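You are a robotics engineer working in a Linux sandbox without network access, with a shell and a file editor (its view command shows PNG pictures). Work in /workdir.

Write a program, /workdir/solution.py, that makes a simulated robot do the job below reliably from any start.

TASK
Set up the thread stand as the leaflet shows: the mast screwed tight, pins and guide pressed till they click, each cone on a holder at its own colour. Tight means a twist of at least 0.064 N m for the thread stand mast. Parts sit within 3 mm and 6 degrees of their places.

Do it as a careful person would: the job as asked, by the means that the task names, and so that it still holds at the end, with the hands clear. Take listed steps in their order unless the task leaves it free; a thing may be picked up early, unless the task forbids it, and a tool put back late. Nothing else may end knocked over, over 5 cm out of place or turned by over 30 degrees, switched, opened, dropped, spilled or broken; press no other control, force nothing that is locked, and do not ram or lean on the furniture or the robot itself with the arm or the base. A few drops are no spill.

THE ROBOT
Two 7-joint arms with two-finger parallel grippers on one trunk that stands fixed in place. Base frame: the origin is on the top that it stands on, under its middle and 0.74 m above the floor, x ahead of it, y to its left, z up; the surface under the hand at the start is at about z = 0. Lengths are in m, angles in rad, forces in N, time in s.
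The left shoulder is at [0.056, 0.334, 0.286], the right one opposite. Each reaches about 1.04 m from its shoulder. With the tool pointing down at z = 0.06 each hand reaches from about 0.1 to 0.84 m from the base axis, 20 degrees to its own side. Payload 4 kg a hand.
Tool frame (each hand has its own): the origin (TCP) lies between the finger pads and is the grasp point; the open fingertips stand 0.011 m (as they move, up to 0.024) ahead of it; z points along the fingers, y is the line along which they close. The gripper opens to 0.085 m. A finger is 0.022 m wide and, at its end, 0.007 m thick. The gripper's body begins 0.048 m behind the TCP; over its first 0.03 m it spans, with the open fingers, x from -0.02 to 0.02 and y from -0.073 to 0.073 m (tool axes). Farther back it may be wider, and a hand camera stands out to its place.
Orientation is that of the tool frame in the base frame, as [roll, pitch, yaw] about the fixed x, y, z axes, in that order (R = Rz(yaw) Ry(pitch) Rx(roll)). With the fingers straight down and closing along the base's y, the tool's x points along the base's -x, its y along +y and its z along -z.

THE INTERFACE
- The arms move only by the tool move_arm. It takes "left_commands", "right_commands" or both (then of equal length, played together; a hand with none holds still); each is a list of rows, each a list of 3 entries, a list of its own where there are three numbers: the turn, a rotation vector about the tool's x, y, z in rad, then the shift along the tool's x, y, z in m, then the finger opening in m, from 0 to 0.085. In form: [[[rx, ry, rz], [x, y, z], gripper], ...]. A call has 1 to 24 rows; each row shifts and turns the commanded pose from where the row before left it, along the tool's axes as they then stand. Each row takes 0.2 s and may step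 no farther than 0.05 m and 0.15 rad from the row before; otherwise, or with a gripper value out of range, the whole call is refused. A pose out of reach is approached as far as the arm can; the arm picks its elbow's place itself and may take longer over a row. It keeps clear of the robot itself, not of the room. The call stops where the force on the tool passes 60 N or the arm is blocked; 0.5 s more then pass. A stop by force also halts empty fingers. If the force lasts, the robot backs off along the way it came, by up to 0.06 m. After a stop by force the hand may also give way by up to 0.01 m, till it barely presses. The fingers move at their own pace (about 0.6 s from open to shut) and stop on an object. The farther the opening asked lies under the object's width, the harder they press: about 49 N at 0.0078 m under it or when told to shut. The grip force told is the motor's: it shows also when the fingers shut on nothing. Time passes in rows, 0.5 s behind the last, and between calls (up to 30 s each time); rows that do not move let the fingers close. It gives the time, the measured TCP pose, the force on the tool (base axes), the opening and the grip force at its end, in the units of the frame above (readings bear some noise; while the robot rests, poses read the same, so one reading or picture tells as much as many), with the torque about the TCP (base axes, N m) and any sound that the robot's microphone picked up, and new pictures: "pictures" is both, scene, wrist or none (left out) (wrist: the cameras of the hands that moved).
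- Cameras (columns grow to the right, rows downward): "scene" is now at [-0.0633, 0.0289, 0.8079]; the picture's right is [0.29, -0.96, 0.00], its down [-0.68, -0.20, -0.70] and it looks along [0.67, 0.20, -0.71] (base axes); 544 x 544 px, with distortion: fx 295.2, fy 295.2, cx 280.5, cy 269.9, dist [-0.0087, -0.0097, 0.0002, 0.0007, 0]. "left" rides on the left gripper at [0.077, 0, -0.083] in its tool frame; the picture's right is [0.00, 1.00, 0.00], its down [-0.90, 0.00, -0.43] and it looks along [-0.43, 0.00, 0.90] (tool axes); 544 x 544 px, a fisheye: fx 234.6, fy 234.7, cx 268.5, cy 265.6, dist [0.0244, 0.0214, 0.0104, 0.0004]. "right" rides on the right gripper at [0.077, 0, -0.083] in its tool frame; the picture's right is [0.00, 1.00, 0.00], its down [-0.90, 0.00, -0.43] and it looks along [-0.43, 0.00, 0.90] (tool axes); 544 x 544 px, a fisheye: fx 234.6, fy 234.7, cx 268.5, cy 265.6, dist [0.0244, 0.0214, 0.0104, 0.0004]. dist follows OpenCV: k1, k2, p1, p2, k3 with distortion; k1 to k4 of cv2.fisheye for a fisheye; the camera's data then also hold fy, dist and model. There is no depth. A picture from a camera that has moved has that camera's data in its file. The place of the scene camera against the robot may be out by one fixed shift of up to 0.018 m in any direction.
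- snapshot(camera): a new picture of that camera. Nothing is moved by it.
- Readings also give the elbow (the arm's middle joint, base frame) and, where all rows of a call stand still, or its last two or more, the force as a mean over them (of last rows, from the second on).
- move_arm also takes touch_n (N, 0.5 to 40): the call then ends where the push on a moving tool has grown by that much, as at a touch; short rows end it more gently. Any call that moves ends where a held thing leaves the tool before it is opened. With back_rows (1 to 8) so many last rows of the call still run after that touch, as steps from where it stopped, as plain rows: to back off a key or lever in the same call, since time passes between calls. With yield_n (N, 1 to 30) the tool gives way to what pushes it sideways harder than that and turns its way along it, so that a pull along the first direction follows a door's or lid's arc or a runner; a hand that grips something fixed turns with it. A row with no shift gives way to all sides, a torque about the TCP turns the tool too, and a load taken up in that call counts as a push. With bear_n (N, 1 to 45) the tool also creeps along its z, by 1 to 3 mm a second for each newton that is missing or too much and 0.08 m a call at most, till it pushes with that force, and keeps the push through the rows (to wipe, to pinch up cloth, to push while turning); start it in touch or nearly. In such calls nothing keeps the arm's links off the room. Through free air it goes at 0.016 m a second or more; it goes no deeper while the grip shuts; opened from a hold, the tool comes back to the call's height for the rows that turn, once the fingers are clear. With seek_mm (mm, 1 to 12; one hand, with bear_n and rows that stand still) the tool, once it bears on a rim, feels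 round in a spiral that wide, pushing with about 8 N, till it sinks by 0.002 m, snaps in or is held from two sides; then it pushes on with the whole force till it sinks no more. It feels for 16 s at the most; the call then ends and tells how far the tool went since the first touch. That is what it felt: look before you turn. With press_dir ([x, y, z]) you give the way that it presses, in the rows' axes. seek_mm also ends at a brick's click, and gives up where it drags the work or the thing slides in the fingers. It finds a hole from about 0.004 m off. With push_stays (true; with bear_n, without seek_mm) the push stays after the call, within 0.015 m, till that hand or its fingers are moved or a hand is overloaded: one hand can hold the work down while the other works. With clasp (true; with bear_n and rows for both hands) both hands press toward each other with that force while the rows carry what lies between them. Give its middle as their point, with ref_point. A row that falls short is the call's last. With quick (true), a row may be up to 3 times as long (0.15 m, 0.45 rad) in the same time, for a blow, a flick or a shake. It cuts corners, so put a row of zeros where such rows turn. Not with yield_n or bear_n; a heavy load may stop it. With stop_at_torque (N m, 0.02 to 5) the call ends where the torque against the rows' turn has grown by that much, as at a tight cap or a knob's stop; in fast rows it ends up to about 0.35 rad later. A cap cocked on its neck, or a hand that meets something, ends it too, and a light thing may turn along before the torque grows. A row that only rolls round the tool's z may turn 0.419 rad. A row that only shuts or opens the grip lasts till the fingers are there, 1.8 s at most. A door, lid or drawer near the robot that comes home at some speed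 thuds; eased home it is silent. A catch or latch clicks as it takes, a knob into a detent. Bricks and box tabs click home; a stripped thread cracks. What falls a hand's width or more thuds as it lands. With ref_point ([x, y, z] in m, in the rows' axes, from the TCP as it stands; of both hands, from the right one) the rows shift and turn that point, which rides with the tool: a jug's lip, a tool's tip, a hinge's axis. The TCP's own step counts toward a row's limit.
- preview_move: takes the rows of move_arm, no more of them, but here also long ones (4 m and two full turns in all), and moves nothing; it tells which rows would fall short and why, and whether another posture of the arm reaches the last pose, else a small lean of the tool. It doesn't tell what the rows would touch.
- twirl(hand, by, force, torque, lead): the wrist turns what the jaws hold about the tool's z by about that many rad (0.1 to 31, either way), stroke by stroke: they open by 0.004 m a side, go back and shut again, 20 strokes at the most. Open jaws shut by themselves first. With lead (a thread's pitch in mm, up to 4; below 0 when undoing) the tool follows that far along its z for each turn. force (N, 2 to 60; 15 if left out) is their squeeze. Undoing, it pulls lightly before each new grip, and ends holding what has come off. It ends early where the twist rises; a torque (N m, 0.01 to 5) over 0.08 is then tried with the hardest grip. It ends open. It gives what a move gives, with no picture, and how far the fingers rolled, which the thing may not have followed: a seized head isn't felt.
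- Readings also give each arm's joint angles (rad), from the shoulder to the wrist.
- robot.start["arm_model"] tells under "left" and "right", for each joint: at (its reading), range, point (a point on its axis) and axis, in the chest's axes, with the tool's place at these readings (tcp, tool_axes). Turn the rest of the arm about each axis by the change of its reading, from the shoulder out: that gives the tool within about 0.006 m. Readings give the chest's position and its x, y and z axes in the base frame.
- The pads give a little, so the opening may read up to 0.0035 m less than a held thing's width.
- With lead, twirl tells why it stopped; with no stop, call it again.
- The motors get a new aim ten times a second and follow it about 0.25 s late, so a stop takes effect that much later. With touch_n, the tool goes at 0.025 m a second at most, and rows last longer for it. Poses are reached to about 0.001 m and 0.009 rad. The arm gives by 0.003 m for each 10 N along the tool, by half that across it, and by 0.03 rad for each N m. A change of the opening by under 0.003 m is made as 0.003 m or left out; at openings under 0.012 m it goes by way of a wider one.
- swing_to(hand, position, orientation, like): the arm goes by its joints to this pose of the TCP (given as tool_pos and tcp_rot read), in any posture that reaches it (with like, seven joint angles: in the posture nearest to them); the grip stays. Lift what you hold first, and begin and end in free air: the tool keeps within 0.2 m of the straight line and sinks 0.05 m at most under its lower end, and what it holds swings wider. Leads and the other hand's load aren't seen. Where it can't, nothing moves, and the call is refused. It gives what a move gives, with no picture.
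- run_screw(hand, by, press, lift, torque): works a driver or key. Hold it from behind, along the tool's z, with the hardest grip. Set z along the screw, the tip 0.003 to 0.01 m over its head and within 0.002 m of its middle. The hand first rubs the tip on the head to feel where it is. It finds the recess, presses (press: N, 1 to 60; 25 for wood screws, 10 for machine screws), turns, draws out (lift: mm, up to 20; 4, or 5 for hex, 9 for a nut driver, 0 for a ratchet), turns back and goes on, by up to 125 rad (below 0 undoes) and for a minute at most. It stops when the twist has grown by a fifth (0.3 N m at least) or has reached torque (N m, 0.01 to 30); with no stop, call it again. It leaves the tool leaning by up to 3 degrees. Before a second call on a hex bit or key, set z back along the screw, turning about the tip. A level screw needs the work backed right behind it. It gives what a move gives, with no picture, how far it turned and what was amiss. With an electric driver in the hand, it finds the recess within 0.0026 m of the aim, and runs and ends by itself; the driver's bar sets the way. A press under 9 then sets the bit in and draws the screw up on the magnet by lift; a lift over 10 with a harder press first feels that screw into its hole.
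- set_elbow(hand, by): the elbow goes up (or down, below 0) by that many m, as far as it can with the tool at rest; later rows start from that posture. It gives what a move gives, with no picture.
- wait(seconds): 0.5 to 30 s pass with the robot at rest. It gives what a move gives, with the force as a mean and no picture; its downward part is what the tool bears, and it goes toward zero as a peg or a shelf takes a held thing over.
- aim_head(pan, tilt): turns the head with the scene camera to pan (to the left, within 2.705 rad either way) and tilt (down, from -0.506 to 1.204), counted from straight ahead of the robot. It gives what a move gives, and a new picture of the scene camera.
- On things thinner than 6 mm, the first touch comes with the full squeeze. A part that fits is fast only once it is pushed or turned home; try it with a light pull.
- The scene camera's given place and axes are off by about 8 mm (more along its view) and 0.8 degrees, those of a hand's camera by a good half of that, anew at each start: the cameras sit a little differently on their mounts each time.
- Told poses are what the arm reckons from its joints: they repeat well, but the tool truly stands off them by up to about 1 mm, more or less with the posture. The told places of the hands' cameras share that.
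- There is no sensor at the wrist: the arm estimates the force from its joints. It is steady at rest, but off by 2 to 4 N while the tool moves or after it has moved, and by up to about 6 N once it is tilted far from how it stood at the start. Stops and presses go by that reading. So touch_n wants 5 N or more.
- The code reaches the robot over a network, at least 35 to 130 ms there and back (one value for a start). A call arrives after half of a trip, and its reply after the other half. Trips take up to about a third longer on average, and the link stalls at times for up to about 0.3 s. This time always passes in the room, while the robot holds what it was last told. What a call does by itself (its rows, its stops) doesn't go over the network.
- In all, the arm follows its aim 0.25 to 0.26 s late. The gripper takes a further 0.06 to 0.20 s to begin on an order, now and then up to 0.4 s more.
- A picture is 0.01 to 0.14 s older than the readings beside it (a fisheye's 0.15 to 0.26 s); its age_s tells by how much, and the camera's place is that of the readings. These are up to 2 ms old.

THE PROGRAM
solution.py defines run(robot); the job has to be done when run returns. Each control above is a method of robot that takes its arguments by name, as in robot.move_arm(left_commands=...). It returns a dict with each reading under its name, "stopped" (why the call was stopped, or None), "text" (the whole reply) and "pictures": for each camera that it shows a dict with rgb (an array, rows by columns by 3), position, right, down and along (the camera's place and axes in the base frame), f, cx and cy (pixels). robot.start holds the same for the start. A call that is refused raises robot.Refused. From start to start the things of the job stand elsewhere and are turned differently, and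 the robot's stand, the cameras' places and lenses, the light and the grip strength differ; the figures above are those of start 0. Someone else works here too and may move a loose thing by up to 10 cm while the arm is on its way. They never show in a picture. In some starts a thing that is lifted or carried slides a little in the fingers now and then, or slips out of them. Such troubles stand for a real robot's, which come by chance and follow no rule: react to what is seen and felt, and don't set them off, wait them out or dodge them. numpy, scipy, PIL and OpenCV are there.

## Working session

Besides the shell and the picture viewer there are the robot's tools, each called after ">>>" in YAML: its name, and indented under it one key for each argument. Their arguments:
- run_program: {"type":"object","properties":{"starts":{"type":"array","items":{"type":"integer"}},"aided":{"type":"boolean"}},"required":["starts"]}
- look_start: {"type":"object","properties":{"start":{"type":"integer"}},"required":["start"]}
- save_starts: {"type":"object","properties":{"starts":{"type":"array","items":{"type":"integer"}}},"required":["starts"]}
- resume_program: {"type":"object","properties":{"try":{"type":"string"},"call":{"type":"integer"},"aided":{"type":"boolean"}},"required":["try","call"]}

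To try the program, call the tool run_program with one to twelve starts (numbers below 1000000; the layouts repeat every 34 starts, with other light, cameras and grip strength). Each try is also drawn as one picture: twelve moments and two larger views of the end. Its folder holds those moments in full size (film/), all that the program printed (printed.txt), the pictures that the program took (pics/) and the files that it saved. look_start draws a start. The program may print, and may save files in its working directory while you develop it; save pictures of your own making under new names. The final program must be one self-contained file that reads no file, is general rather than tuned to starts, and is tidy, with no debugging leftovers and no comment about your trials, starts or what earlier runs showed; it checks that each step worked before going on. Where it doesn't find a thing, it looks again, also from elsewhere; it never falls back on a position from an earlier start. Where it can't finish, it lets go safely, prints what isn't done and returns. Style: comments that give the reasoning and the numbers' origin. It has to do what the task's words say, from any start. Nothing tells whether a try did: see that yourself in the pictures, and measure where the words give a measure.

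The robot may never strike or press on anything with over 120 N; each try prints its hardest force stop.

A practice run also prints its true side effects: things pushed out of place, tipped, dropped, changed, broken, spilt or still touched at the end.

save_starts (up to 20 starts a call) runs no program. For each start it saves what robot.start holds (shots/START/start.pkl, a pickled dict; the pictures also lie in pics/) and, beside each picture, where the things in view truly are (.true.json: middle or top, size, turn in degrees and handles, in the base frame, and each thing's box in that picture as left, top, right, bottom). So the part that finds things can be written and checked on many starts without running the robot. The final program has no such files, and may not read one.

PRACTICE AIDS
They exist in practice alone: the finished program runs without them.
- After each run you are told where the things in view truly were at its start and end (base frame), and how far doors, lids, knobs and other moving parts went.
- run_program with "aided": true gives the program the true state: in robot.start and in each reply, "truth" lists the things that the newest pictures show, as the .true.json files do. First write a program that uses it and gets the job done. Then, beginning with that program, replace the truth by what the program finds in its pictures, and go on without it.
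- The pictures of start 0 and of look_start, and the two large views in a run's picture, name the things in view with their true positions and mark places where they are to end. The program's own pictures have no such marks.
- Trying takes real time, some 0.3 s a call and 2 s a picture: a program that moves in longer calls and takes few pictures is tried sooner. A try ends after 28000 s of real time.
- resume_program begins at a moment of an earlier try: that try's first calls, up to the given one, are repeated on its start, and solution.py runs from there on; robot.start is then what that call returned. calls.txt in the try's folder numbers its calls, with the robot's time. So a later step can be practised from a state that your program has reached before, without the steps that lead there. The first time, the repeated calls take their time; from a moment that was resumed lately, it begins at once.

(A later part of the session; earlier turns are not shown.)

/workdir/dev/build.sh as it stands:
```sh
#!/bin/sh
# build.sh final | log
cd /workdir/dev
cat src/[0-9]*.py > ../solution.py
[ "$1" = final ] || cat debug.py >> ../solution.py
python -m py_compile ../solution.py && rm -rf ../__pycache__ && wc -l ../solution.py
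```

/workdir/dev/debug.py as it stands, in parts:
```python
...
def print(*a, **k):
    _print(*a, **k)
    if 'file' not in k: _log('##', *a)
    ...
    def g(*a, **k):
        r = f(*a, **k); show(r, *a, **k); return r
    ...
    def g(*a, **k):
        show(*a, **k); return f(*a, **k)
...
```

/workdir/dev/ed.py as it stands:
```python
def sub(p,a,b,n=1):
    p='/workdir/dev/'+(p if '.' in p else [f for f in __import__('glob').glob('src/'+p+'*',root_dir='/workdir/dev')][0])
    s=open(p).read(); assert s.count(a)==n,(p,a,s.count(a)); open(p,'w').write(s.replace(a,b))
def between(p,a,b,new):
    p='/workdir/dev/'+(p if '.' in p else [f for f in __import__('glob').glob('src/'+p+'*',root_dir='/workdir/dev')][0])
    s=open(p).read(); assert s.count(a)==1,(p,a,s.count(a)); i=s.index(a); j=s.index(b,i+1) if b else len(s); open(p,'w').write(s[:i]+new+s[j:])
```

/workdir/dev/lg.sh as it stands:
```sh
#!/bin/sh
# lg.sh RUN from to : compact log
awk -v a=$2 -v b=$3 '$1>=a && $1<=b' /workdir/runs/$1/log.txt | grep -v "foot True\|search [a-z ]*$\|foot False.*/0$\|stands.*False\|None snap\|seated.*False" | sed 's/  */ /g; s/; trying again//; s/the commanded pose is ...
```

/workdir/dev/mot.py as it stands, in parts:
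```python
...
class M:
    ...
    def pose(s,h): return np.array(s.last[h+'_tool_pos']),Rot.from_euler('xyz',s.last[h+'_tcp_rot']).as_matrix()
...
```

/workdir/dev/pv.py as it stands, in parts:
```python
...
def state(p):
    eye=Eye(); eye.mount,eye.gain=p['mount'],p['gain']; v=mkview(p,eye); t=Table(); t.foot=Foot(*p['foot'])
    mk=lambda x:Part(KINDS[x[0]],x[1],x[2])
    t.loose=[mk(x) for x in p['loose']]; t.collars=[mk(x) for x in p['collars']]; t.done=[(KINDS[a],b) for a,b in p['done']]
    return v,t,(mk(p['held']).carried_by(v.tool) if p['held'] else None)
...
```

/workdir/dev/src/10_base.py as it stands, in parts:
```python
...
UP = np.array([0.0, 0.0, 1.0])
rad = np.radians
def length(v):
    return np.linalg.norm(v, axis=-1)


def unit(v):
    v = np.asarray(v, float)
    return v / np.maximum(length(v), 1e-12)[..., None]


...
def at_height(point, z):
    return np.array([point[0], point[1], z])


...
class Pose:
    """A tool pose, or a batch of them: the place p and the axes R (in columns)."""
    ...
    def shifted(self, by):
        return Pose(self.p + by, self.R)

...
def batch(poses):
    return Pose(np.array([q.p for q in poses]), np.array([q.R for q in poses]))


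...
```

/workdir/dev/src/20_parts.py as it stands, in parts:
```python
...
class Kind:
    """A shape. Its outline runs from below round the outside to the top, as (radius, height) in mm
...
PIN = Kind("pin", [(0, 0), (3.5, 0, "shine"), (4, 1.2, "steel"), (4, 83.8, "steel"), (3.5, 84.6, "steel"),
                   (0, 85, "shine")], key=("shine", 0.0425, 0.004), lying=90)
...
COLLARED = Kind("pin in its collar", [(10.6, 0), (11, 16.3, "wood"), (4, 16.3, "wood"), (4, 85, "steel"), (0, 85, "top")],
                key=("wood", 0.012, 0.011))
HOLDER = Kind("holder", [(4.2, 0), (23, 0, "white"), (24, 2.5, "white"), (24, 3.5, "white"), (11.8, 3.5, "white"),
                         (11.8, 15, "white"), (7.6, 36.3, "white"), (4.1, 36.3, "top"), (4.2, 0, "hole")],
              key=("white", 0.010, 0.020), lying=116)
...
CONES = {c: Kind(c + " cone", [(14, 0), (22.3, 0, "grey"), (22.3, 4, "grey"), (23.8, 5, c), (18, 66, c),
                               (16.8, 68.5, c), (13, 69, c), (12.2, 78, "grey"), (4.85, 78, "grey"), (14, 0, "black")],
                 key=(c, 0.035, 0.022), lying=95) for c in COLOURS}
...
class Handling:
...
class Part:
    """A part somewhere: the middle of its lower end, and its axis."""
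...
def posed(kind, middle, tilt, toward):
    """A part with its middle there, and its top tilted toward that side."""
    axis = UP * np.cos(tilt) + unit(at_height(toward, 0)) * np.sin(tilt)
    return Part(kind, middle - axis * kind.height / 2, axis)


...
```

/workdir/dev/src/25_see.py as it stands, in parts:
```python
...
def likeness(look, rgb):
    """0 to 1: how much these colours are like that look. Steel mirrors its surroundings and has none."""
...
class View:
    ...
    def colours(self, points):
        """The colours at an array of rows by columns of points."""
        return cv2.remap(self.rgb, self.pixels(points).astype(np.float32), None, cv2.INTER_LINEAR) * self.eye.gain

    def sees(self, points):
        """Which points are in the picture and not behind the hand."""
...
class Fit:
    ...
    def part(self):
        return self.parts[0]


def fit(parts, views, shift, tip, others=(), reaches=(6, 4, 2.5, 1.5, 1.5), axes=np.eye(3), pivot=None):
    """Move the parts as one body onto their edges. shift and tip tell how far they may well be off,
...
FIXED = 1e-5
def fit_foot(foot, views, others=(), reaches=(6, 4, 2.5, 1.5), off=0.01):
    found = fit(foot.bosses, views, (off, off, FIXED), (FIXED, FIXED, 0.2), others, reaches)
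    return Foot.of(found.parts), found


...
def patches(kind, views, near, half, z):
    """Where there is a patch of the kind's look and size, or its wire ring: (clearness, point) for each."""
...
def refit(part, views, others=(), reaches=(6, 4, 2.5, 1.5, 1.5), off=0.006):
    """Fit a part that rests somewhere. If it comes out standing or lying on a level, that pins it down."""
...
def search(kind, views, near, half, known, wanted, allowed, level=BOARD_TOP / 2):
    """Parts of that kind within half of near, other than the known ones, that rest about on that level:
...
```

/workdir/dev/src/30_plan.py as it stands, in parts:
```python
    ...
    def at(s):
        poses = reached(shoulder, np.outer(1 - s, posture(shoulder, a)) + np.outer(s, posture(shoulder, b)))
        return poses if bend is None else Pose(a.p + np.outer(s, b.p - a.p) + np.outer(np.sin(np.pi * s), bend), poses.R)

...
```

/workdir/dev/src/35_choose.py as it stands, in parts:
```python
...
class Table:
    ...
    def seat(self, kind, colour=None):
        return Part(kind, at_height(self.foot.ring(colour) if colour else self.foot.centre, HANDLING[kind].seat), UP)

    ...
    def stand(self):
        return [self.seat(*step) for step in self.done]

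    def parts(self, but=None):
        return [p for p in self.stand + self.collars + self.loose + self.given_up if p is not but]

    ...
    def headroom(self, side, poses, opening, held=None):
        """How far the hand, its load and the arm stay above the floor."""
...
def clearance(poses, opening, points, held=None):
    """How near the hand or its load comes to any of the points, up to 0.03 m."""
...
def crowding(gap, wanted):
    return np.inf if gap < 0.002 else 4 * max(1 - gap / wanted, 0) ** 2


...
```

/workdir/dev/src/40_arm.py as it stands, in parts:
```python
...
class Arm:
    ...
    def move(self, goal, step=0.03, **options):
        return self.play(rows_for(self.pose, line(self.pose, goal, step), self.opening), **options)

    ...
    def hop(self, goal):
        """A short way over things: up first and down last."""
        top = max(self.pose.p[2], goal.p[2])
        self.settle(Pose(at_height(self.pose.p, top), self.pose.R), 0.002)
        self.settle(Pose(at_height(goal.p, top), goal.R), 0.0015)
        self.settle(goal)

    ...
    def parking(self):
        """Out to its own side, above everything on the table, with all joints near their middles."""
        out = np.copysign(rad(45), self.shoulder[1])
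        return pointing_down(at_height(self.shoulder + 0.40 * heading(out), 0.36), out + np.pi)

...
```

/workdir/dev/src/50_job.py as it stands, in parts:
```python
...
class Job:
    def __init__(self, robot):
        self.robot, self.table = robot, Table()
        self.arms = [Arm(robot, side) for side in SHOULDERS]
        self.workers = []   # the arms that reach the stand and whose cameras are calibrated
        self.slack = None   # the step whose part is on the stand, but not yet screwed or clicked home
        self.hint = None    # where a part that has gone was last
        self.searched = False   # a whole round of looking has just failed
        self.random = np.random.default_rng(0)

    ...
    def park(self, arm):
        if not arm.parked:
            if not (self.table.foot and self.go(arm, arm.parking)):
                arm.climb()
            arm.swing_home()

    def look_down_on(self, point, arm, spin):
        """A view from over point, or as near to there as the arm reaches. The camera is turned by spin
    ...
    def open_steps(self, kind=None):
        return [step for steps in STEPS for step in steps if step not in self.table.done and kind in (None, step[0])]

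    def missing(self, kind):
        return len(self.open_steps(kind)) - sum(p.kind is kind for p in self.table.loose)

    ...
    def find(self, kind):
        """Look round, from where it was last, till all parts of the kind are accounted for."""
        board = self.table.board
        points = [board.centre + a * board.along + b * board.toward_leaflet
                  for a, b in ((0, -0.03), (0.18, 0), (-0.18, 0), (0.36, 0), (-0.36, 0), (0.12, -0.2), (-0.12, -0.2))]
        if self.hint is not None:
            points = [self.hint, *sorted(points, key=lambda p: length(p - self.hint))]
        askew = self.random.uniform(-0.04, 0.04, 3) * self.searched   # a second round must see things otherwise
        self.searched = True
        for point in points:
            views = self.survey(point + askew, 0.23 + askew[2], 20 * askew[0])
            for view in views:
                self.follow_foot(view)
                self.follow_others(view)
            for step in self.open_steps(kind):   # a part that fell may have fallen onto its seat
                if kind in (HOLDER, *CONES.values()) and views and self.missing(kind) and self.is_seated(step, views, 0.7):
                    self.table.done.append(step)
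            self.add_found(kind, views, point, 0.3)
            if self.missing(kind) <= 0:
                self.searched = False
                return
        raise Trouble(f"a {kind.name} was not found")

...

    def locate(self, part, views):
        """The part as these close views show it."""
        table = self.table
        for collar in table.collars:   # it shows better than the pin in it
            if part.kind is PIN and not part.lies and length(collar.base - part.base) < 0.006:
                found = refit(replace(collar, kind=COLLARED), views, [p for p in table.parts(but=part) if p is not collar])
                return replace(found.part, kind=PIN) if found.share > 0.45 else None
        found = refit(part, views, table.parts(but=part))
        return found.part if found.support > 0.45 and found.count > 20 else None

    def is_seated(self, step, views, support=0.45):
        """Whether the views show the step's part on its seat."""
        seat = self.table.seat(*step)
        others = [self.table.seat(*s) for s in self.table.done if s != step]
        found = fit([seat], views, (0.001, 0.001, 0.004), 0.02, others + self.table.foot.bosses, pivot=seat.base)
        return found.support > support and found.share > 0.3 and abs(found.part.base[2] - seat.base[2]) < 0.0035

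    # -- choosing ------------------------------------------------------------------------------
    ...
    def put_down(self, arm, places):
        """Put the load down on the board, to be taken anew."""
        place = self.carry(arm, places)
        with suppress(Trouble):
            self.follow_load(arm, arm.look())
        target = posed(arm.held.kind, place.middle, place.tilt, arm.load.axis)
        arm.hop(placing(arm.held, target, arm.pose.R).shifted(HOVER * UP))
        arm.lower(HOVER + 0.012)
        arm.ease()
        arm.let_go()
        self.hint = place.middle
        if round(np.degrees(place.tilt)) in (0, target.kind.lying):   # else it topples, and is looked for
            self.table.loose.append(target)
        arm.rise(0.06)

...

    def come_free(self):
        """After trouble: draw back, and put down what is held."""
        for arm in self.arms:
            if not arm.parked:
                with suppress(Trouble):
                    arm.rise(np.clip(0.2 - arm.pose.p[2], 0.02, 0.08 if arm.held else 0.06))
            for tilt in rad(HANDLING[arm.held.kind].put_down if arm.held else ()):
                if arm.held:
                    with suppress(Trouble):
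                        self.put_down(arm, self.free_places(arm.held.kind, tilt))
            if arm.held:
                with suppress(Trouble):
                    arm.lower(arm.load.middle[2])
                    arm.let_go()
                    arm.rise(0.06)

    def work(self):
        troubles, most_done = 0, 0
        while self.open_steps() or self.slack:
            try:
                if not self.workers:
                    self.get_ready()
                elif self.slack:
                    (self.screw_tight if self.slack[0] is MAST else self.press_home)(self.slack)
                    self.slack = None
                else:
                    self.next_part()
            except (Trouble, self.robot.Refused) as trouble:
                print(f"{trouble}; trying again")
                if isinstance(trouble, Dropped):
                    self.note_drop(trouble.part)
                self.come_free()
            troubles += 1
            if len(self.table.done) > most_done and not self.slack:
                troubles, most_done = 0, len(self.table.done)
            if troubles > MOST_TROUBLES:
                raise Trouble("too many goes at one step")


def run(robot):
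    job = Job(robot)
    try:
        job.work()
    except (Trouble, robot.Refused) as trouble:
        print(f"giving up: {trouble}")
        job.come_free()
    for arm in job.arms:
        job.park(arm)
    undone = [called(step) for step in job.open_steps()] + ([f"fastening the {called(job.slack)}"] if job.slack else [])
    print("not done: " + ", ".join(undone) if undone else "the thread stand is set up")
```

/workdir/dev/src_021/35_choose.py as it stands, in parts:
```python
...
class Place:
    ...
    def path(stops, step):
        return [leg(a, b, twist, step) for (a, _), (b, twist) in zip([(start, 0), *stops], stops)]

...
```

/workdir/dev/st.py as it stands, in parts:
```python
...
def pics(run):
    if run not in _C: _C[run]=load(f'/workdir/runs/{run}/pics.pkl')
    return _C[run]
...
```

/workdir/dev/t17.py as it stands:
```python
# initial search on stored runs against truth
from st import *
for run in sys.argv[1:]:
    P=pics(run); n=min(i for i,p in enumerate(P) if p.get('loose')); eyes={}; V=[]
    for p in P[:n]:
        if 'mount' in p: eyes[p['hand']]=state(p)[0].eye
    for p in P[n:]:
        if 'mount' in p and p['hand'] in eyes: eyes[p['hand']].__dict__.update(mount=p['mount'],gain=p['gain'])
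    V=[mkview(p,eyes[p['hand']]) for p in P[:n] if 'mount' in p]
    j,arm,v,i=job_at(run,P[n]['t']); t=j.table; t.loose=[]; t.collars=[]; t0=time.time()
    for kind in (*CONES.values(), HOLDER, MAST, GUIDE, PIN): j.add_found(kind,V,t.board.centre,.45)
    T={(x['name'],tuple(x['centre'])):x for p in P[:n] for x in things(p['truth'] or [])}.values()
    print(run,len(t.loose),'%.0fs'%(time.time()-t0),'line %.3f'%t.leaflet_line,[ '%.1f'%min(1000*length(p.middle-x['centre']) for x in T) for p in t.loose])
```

```bash
cd /workdir/dev && ./lg.sh 023_start13 540 620 170; echo; ./lg.sh 023_start19 640 740 170; echo; ./lg.sh 023_start22 550 720 170
```

```text
 547.9 lower 7 True at [526.4, -82.4, 32.1] push 0.9 click False
 552.2 TRUE new place cone holder [0.526, -0.082, 0.049] tilt 0 yaw 176.0
 552.2 seated holder at red True 1.00/0.93/87 pic 34
 552.2 TAKE holder [369.3, 218.2, 27.2] tilt 0.0 call 306 pic 35 real 812
 565.1 locate ([-0.1, -0.1, 0.0], 0.0) fit 1.00/0.98/91
 570.6 TRUE new place cone holder [0.405, 0.175, 0.027] tilt 0 yaw -145.0
 570.6 locate ([0.0, 0.0, 0.0], 0.0) fit 0.53/0.49/172
 571.9 shut 0.0
 573.1 ## the fingers did not close on the holder as they should
 574.6 FIND holder hint [369.3, 218.2, 27.2] call 321 pic 37
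 597.0 search holder | holder [405.3, 174.7, 27.2] tilt 0.0
 597.0 TAKE holder [487.2, 206.0, 27.2] tilt 0.0 call 336 pic 39 real 849
 609.4 locate ([-0.1, -0.8, 0.0], 0.0) fit 1.00/0.99/92
 615.7 locate ([0.2, -0.2, 0.0], 0.0) fit 0.88/0.93/168
 617.0 shut 0.0228
 618.7 took right width 0.0228 slant 8 held [-3.1, 0.0, 32.2] [ 0.14 -0. -0.99]
 618.7 route top 0.164 rows 56

 644.7 locate ([-0.5, 0.3, 0.0], 0.0) fit 1.00/0.98/88
 651.8 locate ([0.0, 0.1, 0.0], 0.0) fit 0.78/0.97/168
 653.7 shut 0.0228
 655.4 took left width 0.0223 slant 8 held [-3.1, 0.0, 31.7] [ 0.141 0. -0.99 ]
 655.4 route top 0.223 rows 87
 671.6 TRUE load off [0.8, 0.1, 0.4] tilt 0/0
 671.6 load pic 42 moved [1.0, 0.8, -0.0] 0.2 deg support 0.35 -> 0.76/56
 676.9 TRUE load off [-0.4, -1.0, 0.8] tilt 0/0
 676.9 load pic 43 moved [0.6, 0.0, -0.4] 0.1 deg support 0.85 -> 0.91/55
 688.3 lower 7 True at [436.6, -84.5, 31.8] push 0.7 click False
 692.6 TRUE new place cone holder [0.436, -0.085, 0.049] tilt 0 yaw -142.0
 692.6 ## the holder at yellow is not on its seat
 694.3 FIND holder hint [435.9, -83.9, 49.2] call 414 pic 45
 717.6 foot False [0.0, 0.0] 0.35/0.36/454
 717.6 seated holder at yellow True 0.90/0.82/118 pic 48
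 717.6 TAKE blue cone [317.4, 120.1, 48.0] tilt 0.0 call 431 pic 49 real 969
 729.5 locate ([2.0, 0.9, -0.0], 0.0) fit 0.83/0.85/191
 735.4 locate ([0.1, 0.1, 0.0], 0.0) fit 0.88/0.89/410
 737.2 shut 0.0391
 738.8 took left width 0.0391 slant 8 held [-7.9, 0.0, 68.6] [ 0.139 -0. -0.99 ]
 738.8 route top 0.200 rows 35

 558.8 TRUE new place spool pin [0.478, -0.123, 0.063] tilt 0 yaw -158.0
 558.8 locate ([1.0, 1.3, 0.0], 0.0) fit 1.00/0.93/90
 568.3 locate ([0.3, 0.1, 2.0], 0.3) fit 0.85/0.81/167
 572.4 shut 0.0228
 574.2 call 323 move_arm stopped in row 5 (right hand): the held thing left the tool;  None 
 574.2 ## the holder slipped out of the fingers
 576.0 FIND holder hint [587.0, 85.9, 69.2] call 324 pic 32
 596.3 search holder | holder [584.7, 85.0, 27.2] tilt 0.0
 596.3 TAKE holder [464.5, 175.5, 27.2] tilt 0.0 call 338 pic 34 real 880
 606.7 locate ([1.0, 0.8, -0.0], 0.0) fit 1.00/0.98/91
 617.7 locate ([0.4, 0.2, -0.0], 0.0) fit 0.90/0.94/174
 620.8 shut 0.0228
 622.6 took right width 0.0228 slant 8 held [-3.3, 0.0, 32.0] [ 0.142 -0. -0.99 ]
 622.6 route top 0.194 rows 46
 633.2 TRUE load off [0.3, 0.2, -0.4] tilt 0/0
 633.2 load pic 36 moved [1.0, -0.9, -0.6] 0.2 deg support 0.37 -> 0.75/56
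 639.0 TRUE load off [-1.3, 0.9, 0.5] tilt 0/0
 639.0 load pic 37 moved [0.3, 0.1, -0.8] 0.1 deg support 0.69 -> 0.85/56
 653.1 lower 7 True at [474.6, -32.2, 32.7] push 1.4 click False
 657.6 TRUE new place cone holder [0.473, -0.033, 0.049] tilt 0 yaw -64.0
 657.6 seated holder at red True 1.00/0.89/86 pic 38
 657.6 TAKE holder [427.3, 247.5, 27.2] tilt 0.0 call 383 pic 39 real 957
 669.4 locate ([-0.6, 0.4, 0.0], 0.0) fit 1.00/0.96/90
 677.7 TRUE new place cone holder [0.435, 0.198, 0.027] tilt 0 yaw -25.0
 677.7 locate ([0.0, -0.0, -0.0], 0.0) fit 0.54/0.48/166
 680.0 shut 0.0
 681.2 ## the fingers did not close on the holder as they should
 682.9 FIND holder hint [427.3, 247.5, 27.2] call 401 pic 41
 713.1 search holder | holder [435.3, 196.6, 27.2] tilt 0.0
 713.1 TAKE holder [435.3, 196.6, 27.2] tilt 0.0 call 418 pic 43 real 1005
```

```bash
cd /workdir/dev && awk '$1>=688 && $1<=694' ../runs/023_start19/log.txt; cat st.py pv.py; grep -h "seated" ../runs/023_*/log.txt ../runs/021_*/log.txt | sed 's/  */ /g' | awk '{k=$3 ($3=="mast"?"":" "$4); if ($3=="holder") k="holder"; print k, $(NF-3), $(NF-2)}' | sort | awk -F'[ /]' '{print}' | awk '{a[$1]=a[$1]" "$(NF-1)":"$NF} END{for(k in a) print k, a[k]}' | sed 's/True://g' | cut -c1-1500
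```

```text
 688.3   lower 7 True at [436.6, -84.5, 31.8] push 0.7 click False
 692.6   TRUE new place cone holder [0.436, -0.085, 0.049] tilt 0 yaw -142.0
 692.6   foot True [-0.0, 0.1] 0.64/0.64/258
 692.6   seated holder at yellow False 0.96/0.84/83 pic 44
 692.6 ## the holder at yellow is not on its seat; trying again
from pv import *
class R: start={f'{s}_{k}':v for s in ('left','right') for k,v in dict(tcp_rot=[3.14,0,3.14],tool_pos=[.4,0,.3],grip_width=.08,force=[0,0,0]).items()}
_C={}
def pics(run):
    if run not in _C: _C[run]=load(f'/workdir/runs/{run}/pics.pkl')
    return _C[run]
def job_at(run,time_,grasp=False):
    P=pics(run); i=max(i for i,p in enumerate(P) if p['t']<=time_ and 'foot' in p); p=P[i]
    v,t,h=state(p); b=[x for q in P for x in things(q['truth'] or []) if 'board' in x['name']][0]
    t.board=Board(np.r_[b['centre'][:2],BOARD_TOP],heading(rad(b['yaw'])),heading(rad(b['yaw']+90)))
    j=Job(R); j.table=t; j.workers=j.arms
    for a in j.arms:
        a.parked=a.side!=p['hand']; a.pose=a.parking
        if not a.parked: arm=a
    arm.pose=v.tool; arm.eye=v.eye; arm.width=p['opening']
    if h: arm.held=h.held_in(v.tool)
    if grasp:
        part=min(t.loose,key=lambda q:length(q.surface-arm.pose.p).min()); t.loose.remove(part); arm.held=part.held_in(arm.pose)
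        arm.width=between_pads(part,arm.pose)[0]; arm.pose=arm.pose.shifted(LIFT*UP)
    return j,arm,v,i
# pv.py RUN out cols size idx:what ...   what: held | seat:<kind>:<colour> | loose:<name> | full
from mods import *
KINDS={k.name:k for k in [MAST,PIN,COLLAR,HOLDER,GUIDE,*CONES.values()]}
def state(p):
    eye=Eye(); eye.mount,eye.gain=p['mount'],p['gain']; v=mkview(p,eye); t=Table(); t.foot=Foot(*p['foot'])
    mk=lambda x:Part(KINDS[x[0]],x[1],x[2])
    t.loose=[mk(x) for x in p['loose']]; t.collars=[mk(x) for x in p['collars']]; t.done=[(KINDS[a],b) for a,b in p['done']]
    return v,t,(mk(p['held']).carried_by(v.tool) if p['held'] else None)
if __name__=='__main__':
    P=load(f'/workdir/runs/{sys.argv[1]}/pics.pkl'); ims=[]; size=int(sys.argv[3])
    for a in sys.argv[4:]:
        i,*w=a.split(':'); p=P[int(i)]
        if not w:
            ims.append(label(cv2.resize(np.ascontiguousarray(p['rgb'][:,:,::-1]),(size,size),interpolation=cv2.INTER_AREA),a)); continue
        v,t,held=state(p); raw=w[-1]=='raw'
        if w[0]=='held': parts=[held]; oth=[]
        elif w[0]=='last': parts=[t.stand[-1]]; oth=t.stand[:-1]+t.foot.bosses
        elif w[0]=='foot': parts=t.foot.bosses; oth=t.stand+([held] if held else [])
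        else: parts=[min([q for q in t.loose if w[0] in q.kind.name],key=lambda q:length(q.middle-v.tool.p))]; oth=t.parts(parts[0])
        if raw:
            f0=find_edges; import mods; mods.find_edges=lambda *a:Edges(np.zeros((0,3)),0,0,[],[],0,0)
        ims.append(label(overlay(v,parts,oth,size,pad=25),a))
        if raw: mods.find_edges=f0
    tile(ims,int(sys.argv[2]))
red  False:0.02/0.06/151 0.71/0.74/141 0.71/0.75/134 0.73/0.76/126 0.74/0.77/133 0.74/0.79/127 0.75/0.78/130 0.77/0.83/124 0.80/0.84/129 0.80/0.84/131 0.81/0.85/134 0.81/0.86/132 0.82/0.84/127 0.82/0.85/124 0.82/0.86/125 0.83/0.86/127 0.85/0.87/127 0.87/0.89/141 0.88/0.90/132
yellow  0.65/0.67/128 0.74/0.76/125 0.75/0.78/131 0.75/0.80/123 0.77/0.80/129 0.77/0.81/124 0.77/0.82/131 0.78/0.81/130 0.78/0.83/128 0.79/0.80/137 0.80/0.83/125 0.81/0.83/133 0.81/0.84/127 0.82/0.87/132 0.82/0.93/178 0.83/0.85/131 0.86/0.88/93 0.86/0.89/140
mast  0.82/0.79/160 0.83/0.78/159 0.87/0.81/163 0.87/0.83/156 0.88/0.83/160 0.88/0.83/166 0.88/0.87/168 0.89/0.80/162 0.89/0.88/168 0.90/0.77/155 0.90/0.83/163 0.91/0.81/161 0.91/0.83/163 0.91/0.85/159 0.91/0.87/167 0.94/0.87/163 0.94/0.91/162 0.96/0.90/165
holder  False:0.00/0.00/0 False:0.00/0.00/1 False:0.17/0.73/120 False:0.18/0.79/110 False:0.20/0.67/84 False:0.21/0.72/62 False:0.29/0.72/76 False:0.86/0.67/113 False:0.96/0.84/83 0.84/0.94/97 0.85/0.78/84 0.89/0.83/83 0.90/0.82/118 0.90/0.88/99 0.91/0.84/87 0.91/0.87/85 0.92/0.86/84 0.92/0.89/95 0.93/0.84/86 0.94/0.91/90 0.95/0.88/86 0.96/0.85/81 0.97/0.92/87 0.97/0.95/87 0.98/0.97/96 0.99/0.84/86 0.99/0.87/87 0.99/0.88/84 0.99/0.88/85 0.99/0.89/89 0.99/0.90/84 0.99/0.92/85 0.99/0.96/86 1.00/0.84/88 1.00/0.86/87 1.00/0.87/82 1.00/0.88/84 1.00/0.89/86 1.00/0.91/83 1.00/0.91/84 1.00/0.91/87 1.00/0.92/85 1.00/0.93/83 1.00/0.93/84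 1.00/0.93/85 1.00/0.93/87 1.00/0.94/81 1.00/0.94/84 1.00/0.94/85 1.00/0.94/86 1.00/0.94/87 1.00/0.95/84 1.00/0.95/86 1.00/0.96/83 1.00/0.96/85 1.00/0.96/86 1.00/0.96/88 1.00/0.96/92 1.00/0.97/86 1.00/0.97/88 1.00/0.97/88 1.00/0.98/94 1.00/0.99/88
blue  False:0.00/0.17/155 0.60/0.65/129 0.62/0.66/128 0.73/0.77/134 0.75/0.78/126 0.76/0.80/133 0.79/0.82/128 0.79/0.83/133 0.80/0.81/128 0.80/0.84/128 0.81/0.84/129 0.81/0.85/129 0.82/0.84/135 0.83/0.87/129 0.84/0.87/124 0.86/0.87/130 0.86/0.90/143 0.88/0.89/141 0.89/0.92/130
```

```bash
cd /workdir/dev && cat mods.py | head -30; cat > t18.py <<'E'
from st import *
import glob,re,os
Z={}
for d in sorted(glob.glob('/workdir/runs/02[13]_*')):
    run=os.path.basename(d); P=pics(run); lines=open(d+'/log.txt').read().split('\n')
    for l in lines:
        m=re.search(r'seated (.*) (True|False) (\S+) pic (\d+)',l)
        if not m: continue
        i=int(m[4]); v,t,h=state(P[i])
        if not t.done or not m[1].startswith(t.done[-1][0].name): continue
        step=t.done[-1]; seat=t.seat(*step); others=t.stand[:-1]
        t.foot,_=fit_foot(t.foot,[v],t.parts()); seat=t.seat(*step); others=t.stand[:-1]
        f=fit([seat],[v],(0.001,0.001,0.004),0.02,others+t.foot.bosses,pivot=seat.base)
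        Z.setdefault(step[0].name.split()[-1],[]).append(round((f.part.base[2]-seat.base[2])*1000,1))
    _C=sys.modules['st']._C; _C.clear()
for k in Z: print(k,sorted(Z[k]))
E
python t18.py; grep -h "0.86/0.67/113" ../runs/02[13]*/log.txt; grep -l "0.86/0.67/113" ../runs/02[13]*/log.txt
```

```text
import glob,pickle,sys,time
for _f in sorted(glob.glob('/workdir/dev/src/[0-9]*.py')):
    exec(compile(open(_f).read(),_f,'exec'),globals())
np.set_printoptions(precision=4,suppress=True,linewidth=200)
def load(f): return pickle.load(open(f,'rb'))
def things(T): return T['things'] if isinstance(T,dict) else T
def true_foot(T):
    f=[t for t in things(T) if 'foot' in t['name']][0]; return Foot(np.r_[f['centre'][:2],FOOT_TOP],rad(f['yaw']+30))
def mkview(p,eye): return View(p,eye,Pose(*p['tool']) if p.get('tool') is not None else None,p.get('opening',.085))
def overlay(view,parts,others=(),size=400,reach=1.5,pad=12):
    e=find_edges(view,parts,others,reach)
    uv=view.pixels(np.concatenate([p.surface for p in parts])); c=(uv.min(0)+uv.max(0))/2; h=(uv.max(0)-uv.min(0)).max()/2+pad
    k=size/(2*h); M=np.array([[k,0,-(c[0]-h)*k],[0,k,-(c[1]-h)*k]])
    im=np.ascontiguousarray(np.clip(cv2.warpAffine(view.rgb*np.float32(view.eye.gain),M,(size,size),flags=cv2.INTER_CUBIC),0,255).astype(np.uint8)[:,:,::-1])
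    for q,m,t in zip(view.pixels(e.points),e.miss,e.trust):
        cv2.circle(im,tuple(int(v*8) for v in M@[*q,1]),9,(0,255,0) if abs(m)<.9 and t>.3 else (255,0,255),-1,cv2.LINE_AA,3)
    return im
def tile(ims,cols,out='a.png'):
    ims=list(ims)
    while len(ims)%cols: ims.append(ims[0]*0)
    cv2.imwrite(out,np.vstack([np.hstack(ims[i:i+cols]) for i in range(0,len(ims),cols)]))
def label(im,s): cv2.putText(im,s,(3,14),0,.5,(0,255,255),1); return im
def data16(s,h):
    cal=load('/workdir/dev/cal16.pkl')[s,h]; eye=Eye(); eye.mount,eye.gain=cal[:2]
    P=load(f'/workdir/runs/016_start{s}/pics.pkl'); T={}
    for p in P:
        for t in things(p['truth']): T[t['name'],tuple(t['centre'])]=t
    return [mkview(p,eye) for p in P if p['hand']==h],Foot(cal[2],cal[3]),list(T.values())
def vs_truth(part,T):
    key={'collar':'spool pin','pin':'spool pin','holder':'cone holder'}.get(part.kind.name,part.kind.name.replace(' ',' thread '))
mast [np.float64(0.2), np.float64(0.2), np.float64(0.3), np.float64(0.3), np.float64(0.3), np.float64(0.3), np.float64(0.4), np.float64(0.5), np.float64(0.5), np.float64(0.5), np.float64(0.6), np.float64(0.6), np.float64(0.6), np.float64(0.7), np.float64(0.7), np.float64(0.7), np.float64(0.8), np.float64(1.1)]
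holder [np.float64(-0.2), np.float64(-0.1), np.float64(-0.1), np.float64(-0.0), np.float64(0.1), np.float64(0.4), np.float64(0.7), np.float64(0.8), np.float64(1.0), np.float64(1.0), np.float64(1.0), np.float64(1.0), np.float64(1.0), np.float64(1.1), np.float64(1.1), np.float64(1.1), np.float64(1.2), np.float64(1.2), np.float64(1.3), np.float64(1.3), np.float64(1.4), np.float64(1.4), np.float64(1.5), np.float64(1.6), np.float64(1.6), np.float64(1.6), np.float64(1.6), np.float64(1.6), np.float64(1.7), np.float64(1.7), np.float64(1.7), np.float64(1.7), np.float64(1.8), np.float64(1.9), np.float64(1.9), np.float64(1.9), np.float64(1.9), np.float64(1.9), np.float64(1.9), np.float64(2.0), np.float64(2.0), np.float64(2.1), np.float64(2.1), np.float64(2.1), np.float64(2.2), np.float64(2.2), np.float64(2.2), np.float64(2.3), np.float64(2.3), np.float64(2.3), np.float64(2.3), np.float64(2.3), np.float64(2.4), np.float64(2.5), np.float64(2.6), np.float64(2.6), np.float64(2.7), np.float64(2.7), np.float64(2.9), np.float64(3.5)]
cone [np.float64(-0.4), np.float64(-0.4), np.float64(-0.1), np.float64(0.1), np.float64(0.1), np.float64(0.2), np.float64(0.2), np.float64(0.2), np.float64(0.3), np.float64(0.3), np.float64(0.3), np.float64(0.4), np.float64(0.4), np.float64(0.4), np.float64(0.4), np.float64(0.4), np.float64(0.4), np.float64(0.5), np.float64(0.5), np.float64(0.5), np.float64(0.5), np.float64(0.5), np.float64(0.6), np.float64(0.6), np.float64(0.6), np.float64(0.6), np.float64(0.7), np.float64(0.7), np.float64(0.7), np.float64(0.8), np.float64(0.8), np.float64(0.9), np.float64(0.9), np.float64(0.9), np.float64(1.0), np.float64(1.0), np.float64(1.0), np.float64(1.0), np.float64(1.1), np.float64(1.2), np.float64(1.2), np.float64(1.2), np.float64(1.2), np.float64(1.2), np.float64(1.3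), np.float64(1.3), np.float64(1.3), np.float64(1.3), np.float64(1.3), np.float64(1.4), np.float64(1.5), np.float64(1.5), np.float64(1.6), np.float64(2.3)]
 705.4   seated holder at yellow False 0.86/0.67/113 pic 46
../runs/023_start19/log.txt
```

```bash
cd /workdir/dev && cat > t19.py <<'E'
from st import *
import glob,re,os,st
Z={}
for d in sorted(glob.glob('/workdir/runs/02[123]_*')):
    run=os.path.basename(d); P=pics(run)
    for i,p in enumerate(P):
        if 'tool' not in p or p['held'] or p['opening']>0.08 or not p['loose'] or not i or P[i-1]['hand']!=p['hand'] or 'tool' not in P[i-1]: continue
        v,t,h=state(p); v0,_,_=state(P[i-1])
        part=min(t.loose,key=lambda q:length(q.surface-v.tool.p).min())
        if length(part.surface-v.tool.p).min()>0.015: continue
        oth=t.parts(but=part)
        if part.kind is PIN and not part.lies:
            c=min(t.collars,key=lambda c:length(c.base-part.base)); oth=[q for q in oth if q is not c]; part=replace(part,kind=COLLARED)
        f=refit(part,[v0,v],oth); g=fit([f.part],[v],FIXED,FIXED,oth,(1.5,))
        Z.setdefault(part.kind.name.split()[-1]+('_lying' if part.lies else ''),[]).append((round(g.support,2),round(g.share,2),int(g.count),run[2:].replace('_start',':'),i))
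    st._C.clear()
for k in Z:
    z=sorted(Z[k]); print(k,len(z),'median',z[len(z)//2][:3]); print('   ',*['%.2f/%.2f/%d %s/%d;'%x for x in z[:7]])
E
python t19.py
```

```text
mast 30 median (np.float64(0.81), np.float64(0.74), 177)
    0.70/0.72/173 1:15/13; 0.72/0.61/183 2:12/16; 0.72/0.68/182 3:22/16; 0.75/0.63/176 2:11/16; 0.75/0.74/178 3:23/16; 0.78/0.69/183 3:28/16; 0.78/0.72/170 2:14/16;
collar 80 median (np.float64(0.8), np.float64(1.0), 60)
    0.48/1.00/60 2:21/92; 0.53/0.95/58 2:21/76; 0.63/0.81/62 3:22/25; 0.63/0.93/58 2:11/26; 0.68/0.86/59 3:17/22; 0.68/0.92/59 2:14/32; 0.69/0.89/62 3:23/22;
holder 75 median (np.float64(0.92), np.float64(0.62), 77)
    0.01/0.00/76 3:22/40; 0.04/0.00/81 3:13/36; 0.46/0.46/81 1:0/35; 0.57/0.59/78 1:6/31; 0.65/0.22/120 1:15/28; 0.70/0.35/99 3:23/36; 0.73/0.46/101 1:8/36;
cone 73 median (np.float64(0.91), np.float64(0.88), 202)
    0.75/0.77/170 1:15/43; 0.78/0.86/222 2:12/62; 0.80/0.87/215 3:24/56; 0.80/0.87/219 3:19/60; 0.82/0.85/205 1:0/50; 0.82/0.87/212 3:22/58; 0.82/0.90/197 1:10/52;
guide 24 median (np.float64(0.78), np.float64(0.73), 146)
    0.66/0.64/155 3:13/65; 0.70/0.56/149 3:16/61; 0.71/0.52/146 1:0/66; 0.75/0.61/152 3:30/65; 0.76/0.59/152 3:23/61; 0.76/0.71/146 3:24/61; 0.77/0.57/150 2:25/77;
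cone_lying 14 median (np.float64(0.78), np.float64(0.77), 172)
    0.56/0.59/292 2:12/92; 0.70/0.63/291 2:12/80; 0.70/0.65/289 2:12/84; 0.72/0.71/165 2:9/89; 0.73/0.70/288 2:12/88; 0.75/0.69/220 2:5/74; 0.76/0.70/166 2:9/85;
mast_lying 5 median (np.float64(0.51), np.float64(0.24), 184)
    0.49/0.36/226 2:21/23; 0.49/0.38/270 2:9/51; 0.51/0.24/184 2:9/26; 0.60/0.57/267 2:21/20; 0.64/0.60/245 2:9/48;
```

```bash
cd /workdir/dev && grep -h "  call" ../runs/023_*/log.txt | sed 's/^ *[0-9.]* *call [0-9]* //; s/[0-9.]\+/N/g' | sort | uniq -c | sort -rn | cut -c1-260 | head -20; grep -h twirl ../runs/023_start1[36]/log.txt | cut -c1-250; awk 'length>120' ../solution.py | wc -l; python -m pyflakes --version; python -m pycodestyle --version
```

```text
     48 move_arm None snap 
     24 twirl the twist at the wrist rose to the torque asked for None N
     12 twirl None None N
      2 move_arm stopped in row N (right hand): the held thing left the tool; the commanded pose is now the measured one None 
      1 move_arm stopped in row N (left hand): the held thing left the tool; the commanded pose is now the measured one None 
 257.9   call 136 twirl None None 16.057
 309.8   call 137 twirl the twist at the wrist rose to the torque asked for None 8.762
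 321.1   call 138 twirl the twist at the wrist rose to the torque asked for None 0.035
 276.6   call 153 twirl None None 16.057
 329.2   call 154 twirl the twist at the wrist rose to the torque asked for None 8.744
 340.6   call 155 twirl the twist at the wrist rose to the torque asked for None 0.035
34
python3.13: No module named pyflakes
python3.13: No module named pycodestyle
```

```bash
cd /workdir/dev && awk 'length>120 {print FILENAME":"FNR": "$0}' src/[0-9]*.py; cat ed.py; ./build.sh final; python - <<'E'
import ast,re,collections
s=open('/workdir/solution.py').read(); t=ast.parse(s)
names=collections.Counter(re.findall(r'[A-Za-z_]\w*',re.sub(r'""".*?"""|#.*?\n','\n',s,flags=re.S)))
print([n for n,c in names.items() if c==1 and (re.search(r'(def|class|import) '+n+r'\b',s) or re.search(r'\b'+n+r'\b[^=\n(]*? = ',s))])
# unused locals / params
for f in ast.walk(t):
    if isinstance(f,ast.FunctionDef):
        st={n.id for n in ast.walk(f) if isinstance(n,ast.Name) and isinstance(n.ctx,ast.Store)}|{a.arg for a in f.args.args}
        ld={n.id for n in ast.walk(f) if isinstance(n,ast.Name) and isinstance(n.ctx,ast.Load)}
        u=st-ld-{'_','self'}
        if u: print(f.name,u)
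E
```

```text
src/20_parts.py:51: COLLARED = Kind("pin in its collar", [(10.6, 0), (11, 16.3, "wood"), (4, 16.3, "wood"), (4, 85, "steel"), (0, 85, "top")],
src/25_see.py:212:     return Fit(parts, (near & right).sum() / max(plain.sum(), 1), plain.sum(), (near & (trust > 0.15)).sum() / max(len(near), 1))
src/25_see.py:360:         score = cv2.GaussianBlur(like, (0, 0), 0.5 * radius / cell) - cv2.GaussianBlur(like, (0, 0), 1.6 * radius / cell)
src/25_see.py:402:                 agreement = agreement + (2 * likeness(look, view.colours(points)) - 1) @ view.sees(points[len(shifts) // 2])
src/25_see.py:418:         resting = fit([posed(kind, middle, tilt, part.axis)], views, (off, off, FIXED), (FIXED, FIXED, 0.1), others, (4, 2.5, 1.5))
src/25_see.py:437:         groups = [[(*spot, tilts) for spot in patches(kind, views, near, half, level + height)] for tilts, height in poses]
src/25_see.py:438:     found, clearest = [], [sorted((s for s in spots if allowed(s[1])), key=lambda s: -s[0])[:9 + 5 * wanted] for spots in groups]
src/25_see.py:442:         if len(found) == wanted or not seeing or any(length(p.surface - point).min() < 0.6 * kind.key[2] for p in parts):
src/30_plan.py:102:         return poses if bend is None else Pose(a.p + np.outer(s, b.p - a.p) + np.outer(np.sin(np.pi * s), bend), poses.R)
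src/35_choose.py:190:             if np.isfinite(cost) and table.headroom(side, path, opening) > 0.001 < clearance(path, opening, part.surface):
src/40_arm.py:166:         self.move(Pose(at_height(self.shoulder + unit(out) * np.clip(length(out), 0.3, 0.55), self.parking.p[2]), self.pose.R))
src/50_job.py:75:                 costs[i] += 3 * crowding(clearance(batch([poses[i], poses[i].shifted(-0.03 * UP)]), opening, around), 0.012)
src/50_job.py:123:             for back, z, spin in ((0.12, 0.22, -1.75), (0, 0.22, -1.75), (0, 0.15, -1.75), (0, 0.15, 1.75), (0.12, 0.22, 1.75)):
src/50_job.py:125:                 seen = self.look_down_on(at_height(centre + back * unit(at_height(arm.shoulder - centre, 0)), z), arm, spin)
src/50_job.py:195:                 if kind in (HOLDER, *CONES.values()) and views and self.missing(kind) and self.is_seated(step, views, 0.7):
src/50_job.py:243:                 found = refit(replace(collar, kind=COLLARED), views, [p for p in table.parts(but=part) if p is not collar])
src/50_job.py:274:         ends = [part, Part(PIN, part.at(PIN.height), -part.axis)] if part.kind is PIN and part.lies else [part]   # they are alike
src/50_job.py:404:             arm.hop(goal.shifted(spacing * (x * np.cross(sideways, UP) + y * sideways) + (over + rim - spec.entry) * UP))
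def sub(p,a,b,n=1):
    p='/workdir/dev/'+(p if '.' in p else [f for f in __import__('glob').glob('src/'+p+'*',root_dir='/workdir/dev')][0])
    s=open(p).read(); assert s.count(a)==n,(p,a,s.count(a)); open(p,'w').write(s.replace(a,b))
def between(p,a,b,new):
    p='/workdir/dev/'+(p if '.' in p else [f for f in __import__('glob').glob('src/'+p+'*',root_dir='/workdir/dev')][0])
    s=open(p).read(); assert s.count(a)==1,(p,a,s.count(a)); i=s.index(a); j=s.index(b,i+1) if b else len(s); open(p,'w').write(s[:i]+new+s[j:])
1884 ../solution.py
['numpy', '__getitem__', '__len__', '__bool__', 'cone', 'run']
```

```bash
cd /workdir/dev && cp -r src src_023 && cat > src/00_head.py <<'E'
"""Set up the thread stand as its leaflet shows.

The leaflet's order: screw the mast into the middle of the foot; press a pin into each coloured ring till it
clicks; slip a holder over each pin; put each cone on the holder in the ring of its own colour; press the
thread guide onto the mast's tip till it clicks.

Seeing. The head camera gives a rough place of the foot. The hands' cameras are then calibrated on the
foot's three rings, which takes their error from about 5 mm to under 1 mm. Each part is a body of revolution
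of known outline; it is spotted by its colour, and measured by fitting that outline to the edges in pictures.

Handling. One arm works at a time while the other is parked. A grip is chosen together with the pose that
will seat the part, and both are checked against a model of the hand and of all that stands on the table.
Things may get moved, or slide in the fingers, so a part is measured again just before the fingers close,
and once more, together with its seat, just before it goes on. The last millimetres go by touch.

Checking. The mast counts as tight when the twist has stopped the wrist twice and the mast is seen to be
down; pins and guide when their click is heard; holders and cones when they are felt and seen on their
seats. A step that fails raises Trouble: the hands come free, the part is looked for, and it is tried anew.

Units are m, rad and N unless said otherwise. The costs by which grips and routes are ranked are plain
preferences, scaled so that 1 is a noticeable drawback; infinity rules a choice out.
"""
E
python - <<'E'
from ed import *
sub('20','''COLLARED = Kind("pin in its collar", [(10.6, 0), (11, 16.3, "wood"), (4, 16.3, "wood"), (4, 85, "steel"), (0, 85, "top")],
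                key=("wood", 0.012, 0.011))''','''COLLARED = Kind("pin in its collar", [(10.6, 0), (11, 16.3, "wood"), (4, 16.3, "wood"), (4, 85, "steel"),
                                      (0, 85, "top")], key=("wood", 0.012, 0.011))''')
sub('25','''    return Fit(parts, (near & right).sum() / max(plain.sum(), 1), plain.sum(), (near & (trust > 0.15)).sum() / max(len(near), 1))
''','''    return Fit(parts, share=(near & right).sum() / max(plain.sum(), 1), count=plain.sum(),
               support=(near & (trust > 0.15)).sum() / max(len(near), 1))
''')
sub('25','''        score = cv2.GaussianBlur(like, (0, 0), 0.5 * radius / cell) - cv2.GaussianBlur(like, (0, 0), 1.6 * radius / cell)
''','''        score = np.subtract(*(cv2.GaussianBlur(like, (0, 0), share * radius / cell) for share in (0.5, 1.6)))
''')
sub('25','''                agreement = agreement + (2 * likeness(look, view.colours(points)) - 1) @ view.sees(points[len(shifts) // 2])
''','''                votes = 2 * likeness(look, view.colours(points)) - 1
                agreement = agreement + votes @ view.sees(points[len(shifts) // 2])
''')
sub('25','''        resting = fit([posed(kind, middle, tilt, part.axis)], views, (off, off, FIXED), (FIXED, FIXED, 0.1), others, (4, 2.5, 1.5))
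''','''        resting = fit([posed(kind, middle, tilt, part.axis)], views, (off, off, FIXED), (FIXED, FIXED, 0.1),
                      others, (4, 2.5, 1.5))
''')
sub('25','''        groups = [[(*spot, tilts) for spot in patches(kind, views, near, half, level + height)] for tilts, height in poses]
    found, clearest = [], [sorted((s for s in spots if allowed(s[1])), key=lambda s: -s[0])[:9 + 5 * wanted] for spots in groups]
''','''        groups = [[(*spot, tilts) for spot in patches(kind, views, near, half, level + height)]
                  for tilts, height in poses]
    clearest = [sorted((s for s in spots if allowed(s[1])), key=lambda s: -s[0])[:9 + 5 * wanted] for spots in groups]
    found = []
''')
sub('25','''        if len(found) == wanted or not seeing or any(length(p.surface - point).min() < 0.6 * kind.key[2] for p in parts):
''','''        explained = any(length(p.surface - point).min() < 0.6 * kind.key[2] for p in parts)
        if len(found) == wanted or not seeing or explained:
''')
sub('30','''        return poses if bend is None else Pose(a.p + np.outer(s, b.p - a.p) + np.outer(np.sin(np.pi * s), bend), poses.R)
''','''        if bend is None:
            return poses
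        return Pose(a.p + np.outer(s, b.p - a.p) + np.outer(np.sin(np.pi * s), bend), poses.R)
''')
sub('35','''            if np.isfinite(cost) and table.headroom(side, path, opening) > 0.001 < clearance(path, opening, part.surface):
''','''            if (np.isfinite(cost) and table.headroom(side, path, opening) > 0.001
                    and clearance(path, opening, part.surface) > 0.001):
''')
sub('40','''        self.move(Pose(at_height(self.shoulder + unit(out) * np.clip(length(out), 0.3, 0.55), self.parking.p[2]), self.pose.R))
''','''        place = self.shoulder + unit(out) * np.clip(length(out), 0.3, 0.55)
        self.move(Pose(at_height(place, self.parking.p[2]), self.pose.R))
''')
sub('50','''                costs[i] += 3 * crowding(clearance(batch([poses[i], poses[i].shifted(-0.03 * UP)]), opening, around), 0.012)
''','''                path = batch([poses[i], poses[i].shifted(-0.03 * UP)])
                costs[i] += 3 * crowding(clearance(path, opening, around), 0.012)
''')
sub('50','''            for back, z, spin in ((0.12, 0.22, -1.75), (0, 0.22, -1.75), (0, 0.15, -1.75), (0, 0.15, 1.75), (0.12, 0.22, 1.75)):
                centre = self.table.foot.centre
                seen = self.look_down_on(at_height(centre + back * unit(at_height(arm.shoulder - centre, 0)), z), arm, spin)
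''','''            for back, z, side in ((0.12, 0.22, -1), (0, 0.22, -1), (0, 0.15, -1), (0, 0.15, 1), (0.12, 0.22, 1)):
                centre = self.table.foot.centre
                point = at_height(centre + back * unit(at_height(arm.shoulder - centre, 0)), z)
                seen = self.look_down_on(point, arm, side * rad(100))
''')
sub('50','''            for step in self.open_steps(kind):   # a part that fell may have fallen onto its seat
                if kind in (HOLDER, *CONES.values()) and views and self.missing(kind) and self.is_seated(step, views, 0.7):
                    self.table.done.append(step)
''','''            if views and kind in (HOLDER, *CONES.values()):   # one that fell may have fallen onto its seat
                for step in self.open_steps(kind):
                    if self.missing(kind) and self.is_seated(step, views, 0.7):
                        self.table.done.append(step)
''')
between('50','''    def locate(self, part, views):''','''    def is_seated''','''    def locate(self, part, views):
        """The part as these close views show it, or None if the newest of them no longer does."""
        others = self.table.parts(but=part)
        for collar in self.table.collars:   # it shows better than the pin in it
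            if part.kind is PIN and not part.lies and length(collar.base - part.base) < 0.006:
                found = refit(replace(collar, kind=COLLARED), views, [p for p in others if p is not collar])
                return replace(found.part, kind=PIN) if found.share > 0.45 else None
        found = refit(part, views, others)
        newest = fit(found.parts, views[-1:], FIXED, FIXED, others, (1.5,))
        gone = newest.count > 20 and newest.support < 0.25
        return found.part if found.support > 0.45 and found.count > 20 and not gone else None

''')
sub('50','''        return found.support > support and found.share > 0.3 and abs(found.part.base[2] - seat.base[2]) < 0.0035
''','''        # From above, heights show only roughly, and a millimetre or two high. The mast stands 5 mm high till screwed.
        return found.support > support and found.share > 0.3 and -0.003 < found.part.base[2] - seat.base[2] < 0.0045
''')
sub('50','''        ends = [part, Part(PIN, part.at(PIN.height), -part.axis)] if part.kind is PIN and part.lies else [part]   # they are alike
''','''        ends = [part]
        if part.kind is PIN and part.lies:   # its ends are alike
            ends.append(Part(PIN, part.at(PIN.height), -part.axis))
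''')
sub('50','''            arm.hop(goal.shifted(spacing * (x * np.cross(sideways, UP) + y * sideways) + (over + rim - spec.entry) * UP))
''','''            aside = spacing * (x * np.cross(sideways, UP) + y * sideways)
            arm.hop(goal.shifted(aside + (over + rim - spec.entry) * UP))
''')
sub('50','''        self.robot, self.table = robot, Table()
''','''        self.robot, self.table = robot, Table()
        self.mishaps = (Trouble, robot.Refused)
''')
s=open('src/50_job.py').read()
a=s.index('    def come_free'); s=s[:a]+s[a:].replace('suppress(Trouble)','suppress(*self.mishaps)').replace('except (Trouble, self.robot.Refused) as','except self.mishaps as').replace('except (Trouble, robot.Refused) as','except job.mishaps as')
s=s.replace('''    for arm in job.arms:
        job.park(arm)
''','''    for arm in job.arms:
        with suppress(*job.mishaps):
            job.park(arm)
''')
open('src/50_job.py','w').write(s)
E
./build.sh final; awk 'length>120 {print FILENAME":"FNR": "$0}' src/[0-9]*.py; python t17.py 023_start13 023_start27 2>&1 | tail -8
```

```text
1927 ../solution.py
    j,arm,v,i=job_at(run,P[n]['t']); t=j.table; t.loose=[]; t.collars=[]; t0=time.time()
              ~~~~~~^^^^^^^^^^^^^^^
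  File "/workdir/dev/st.py", line 11, in job_at
    j=Job(R); j.table=t; j.workers=j.arms
  File "/workdir/dev/src/50_job.py", line 26, in __init__
    self.mishaps = (Trouble, robot.Refused)
                             ^^^^^^^^^^^^^
AttributeError: type object 'R' has no attribute 'Refused'
```

```bash
cd /workdir/dev && sed -i 's/^class R: start=/class R: Refused=KeyError; start=/' st.py && python t17.py 023_start13 023_start27 2>&1 | tail -8 | cut -c1-300; ./build.sh log
```

```text
023_start13 10 6s line 0.175 ['0.5', '0.1', '0.7', '0.8', '0.3', '7.7', '1.1', '1.1', '0.7', '0.7']
023_start27 11 3s line 0.175 ['1.1', '1.4', '1.6', '1.5', '2.5', '1.6', '1.7', '1.5', '0.9', '1.4', '1.1']
2018 ../solution.py
```

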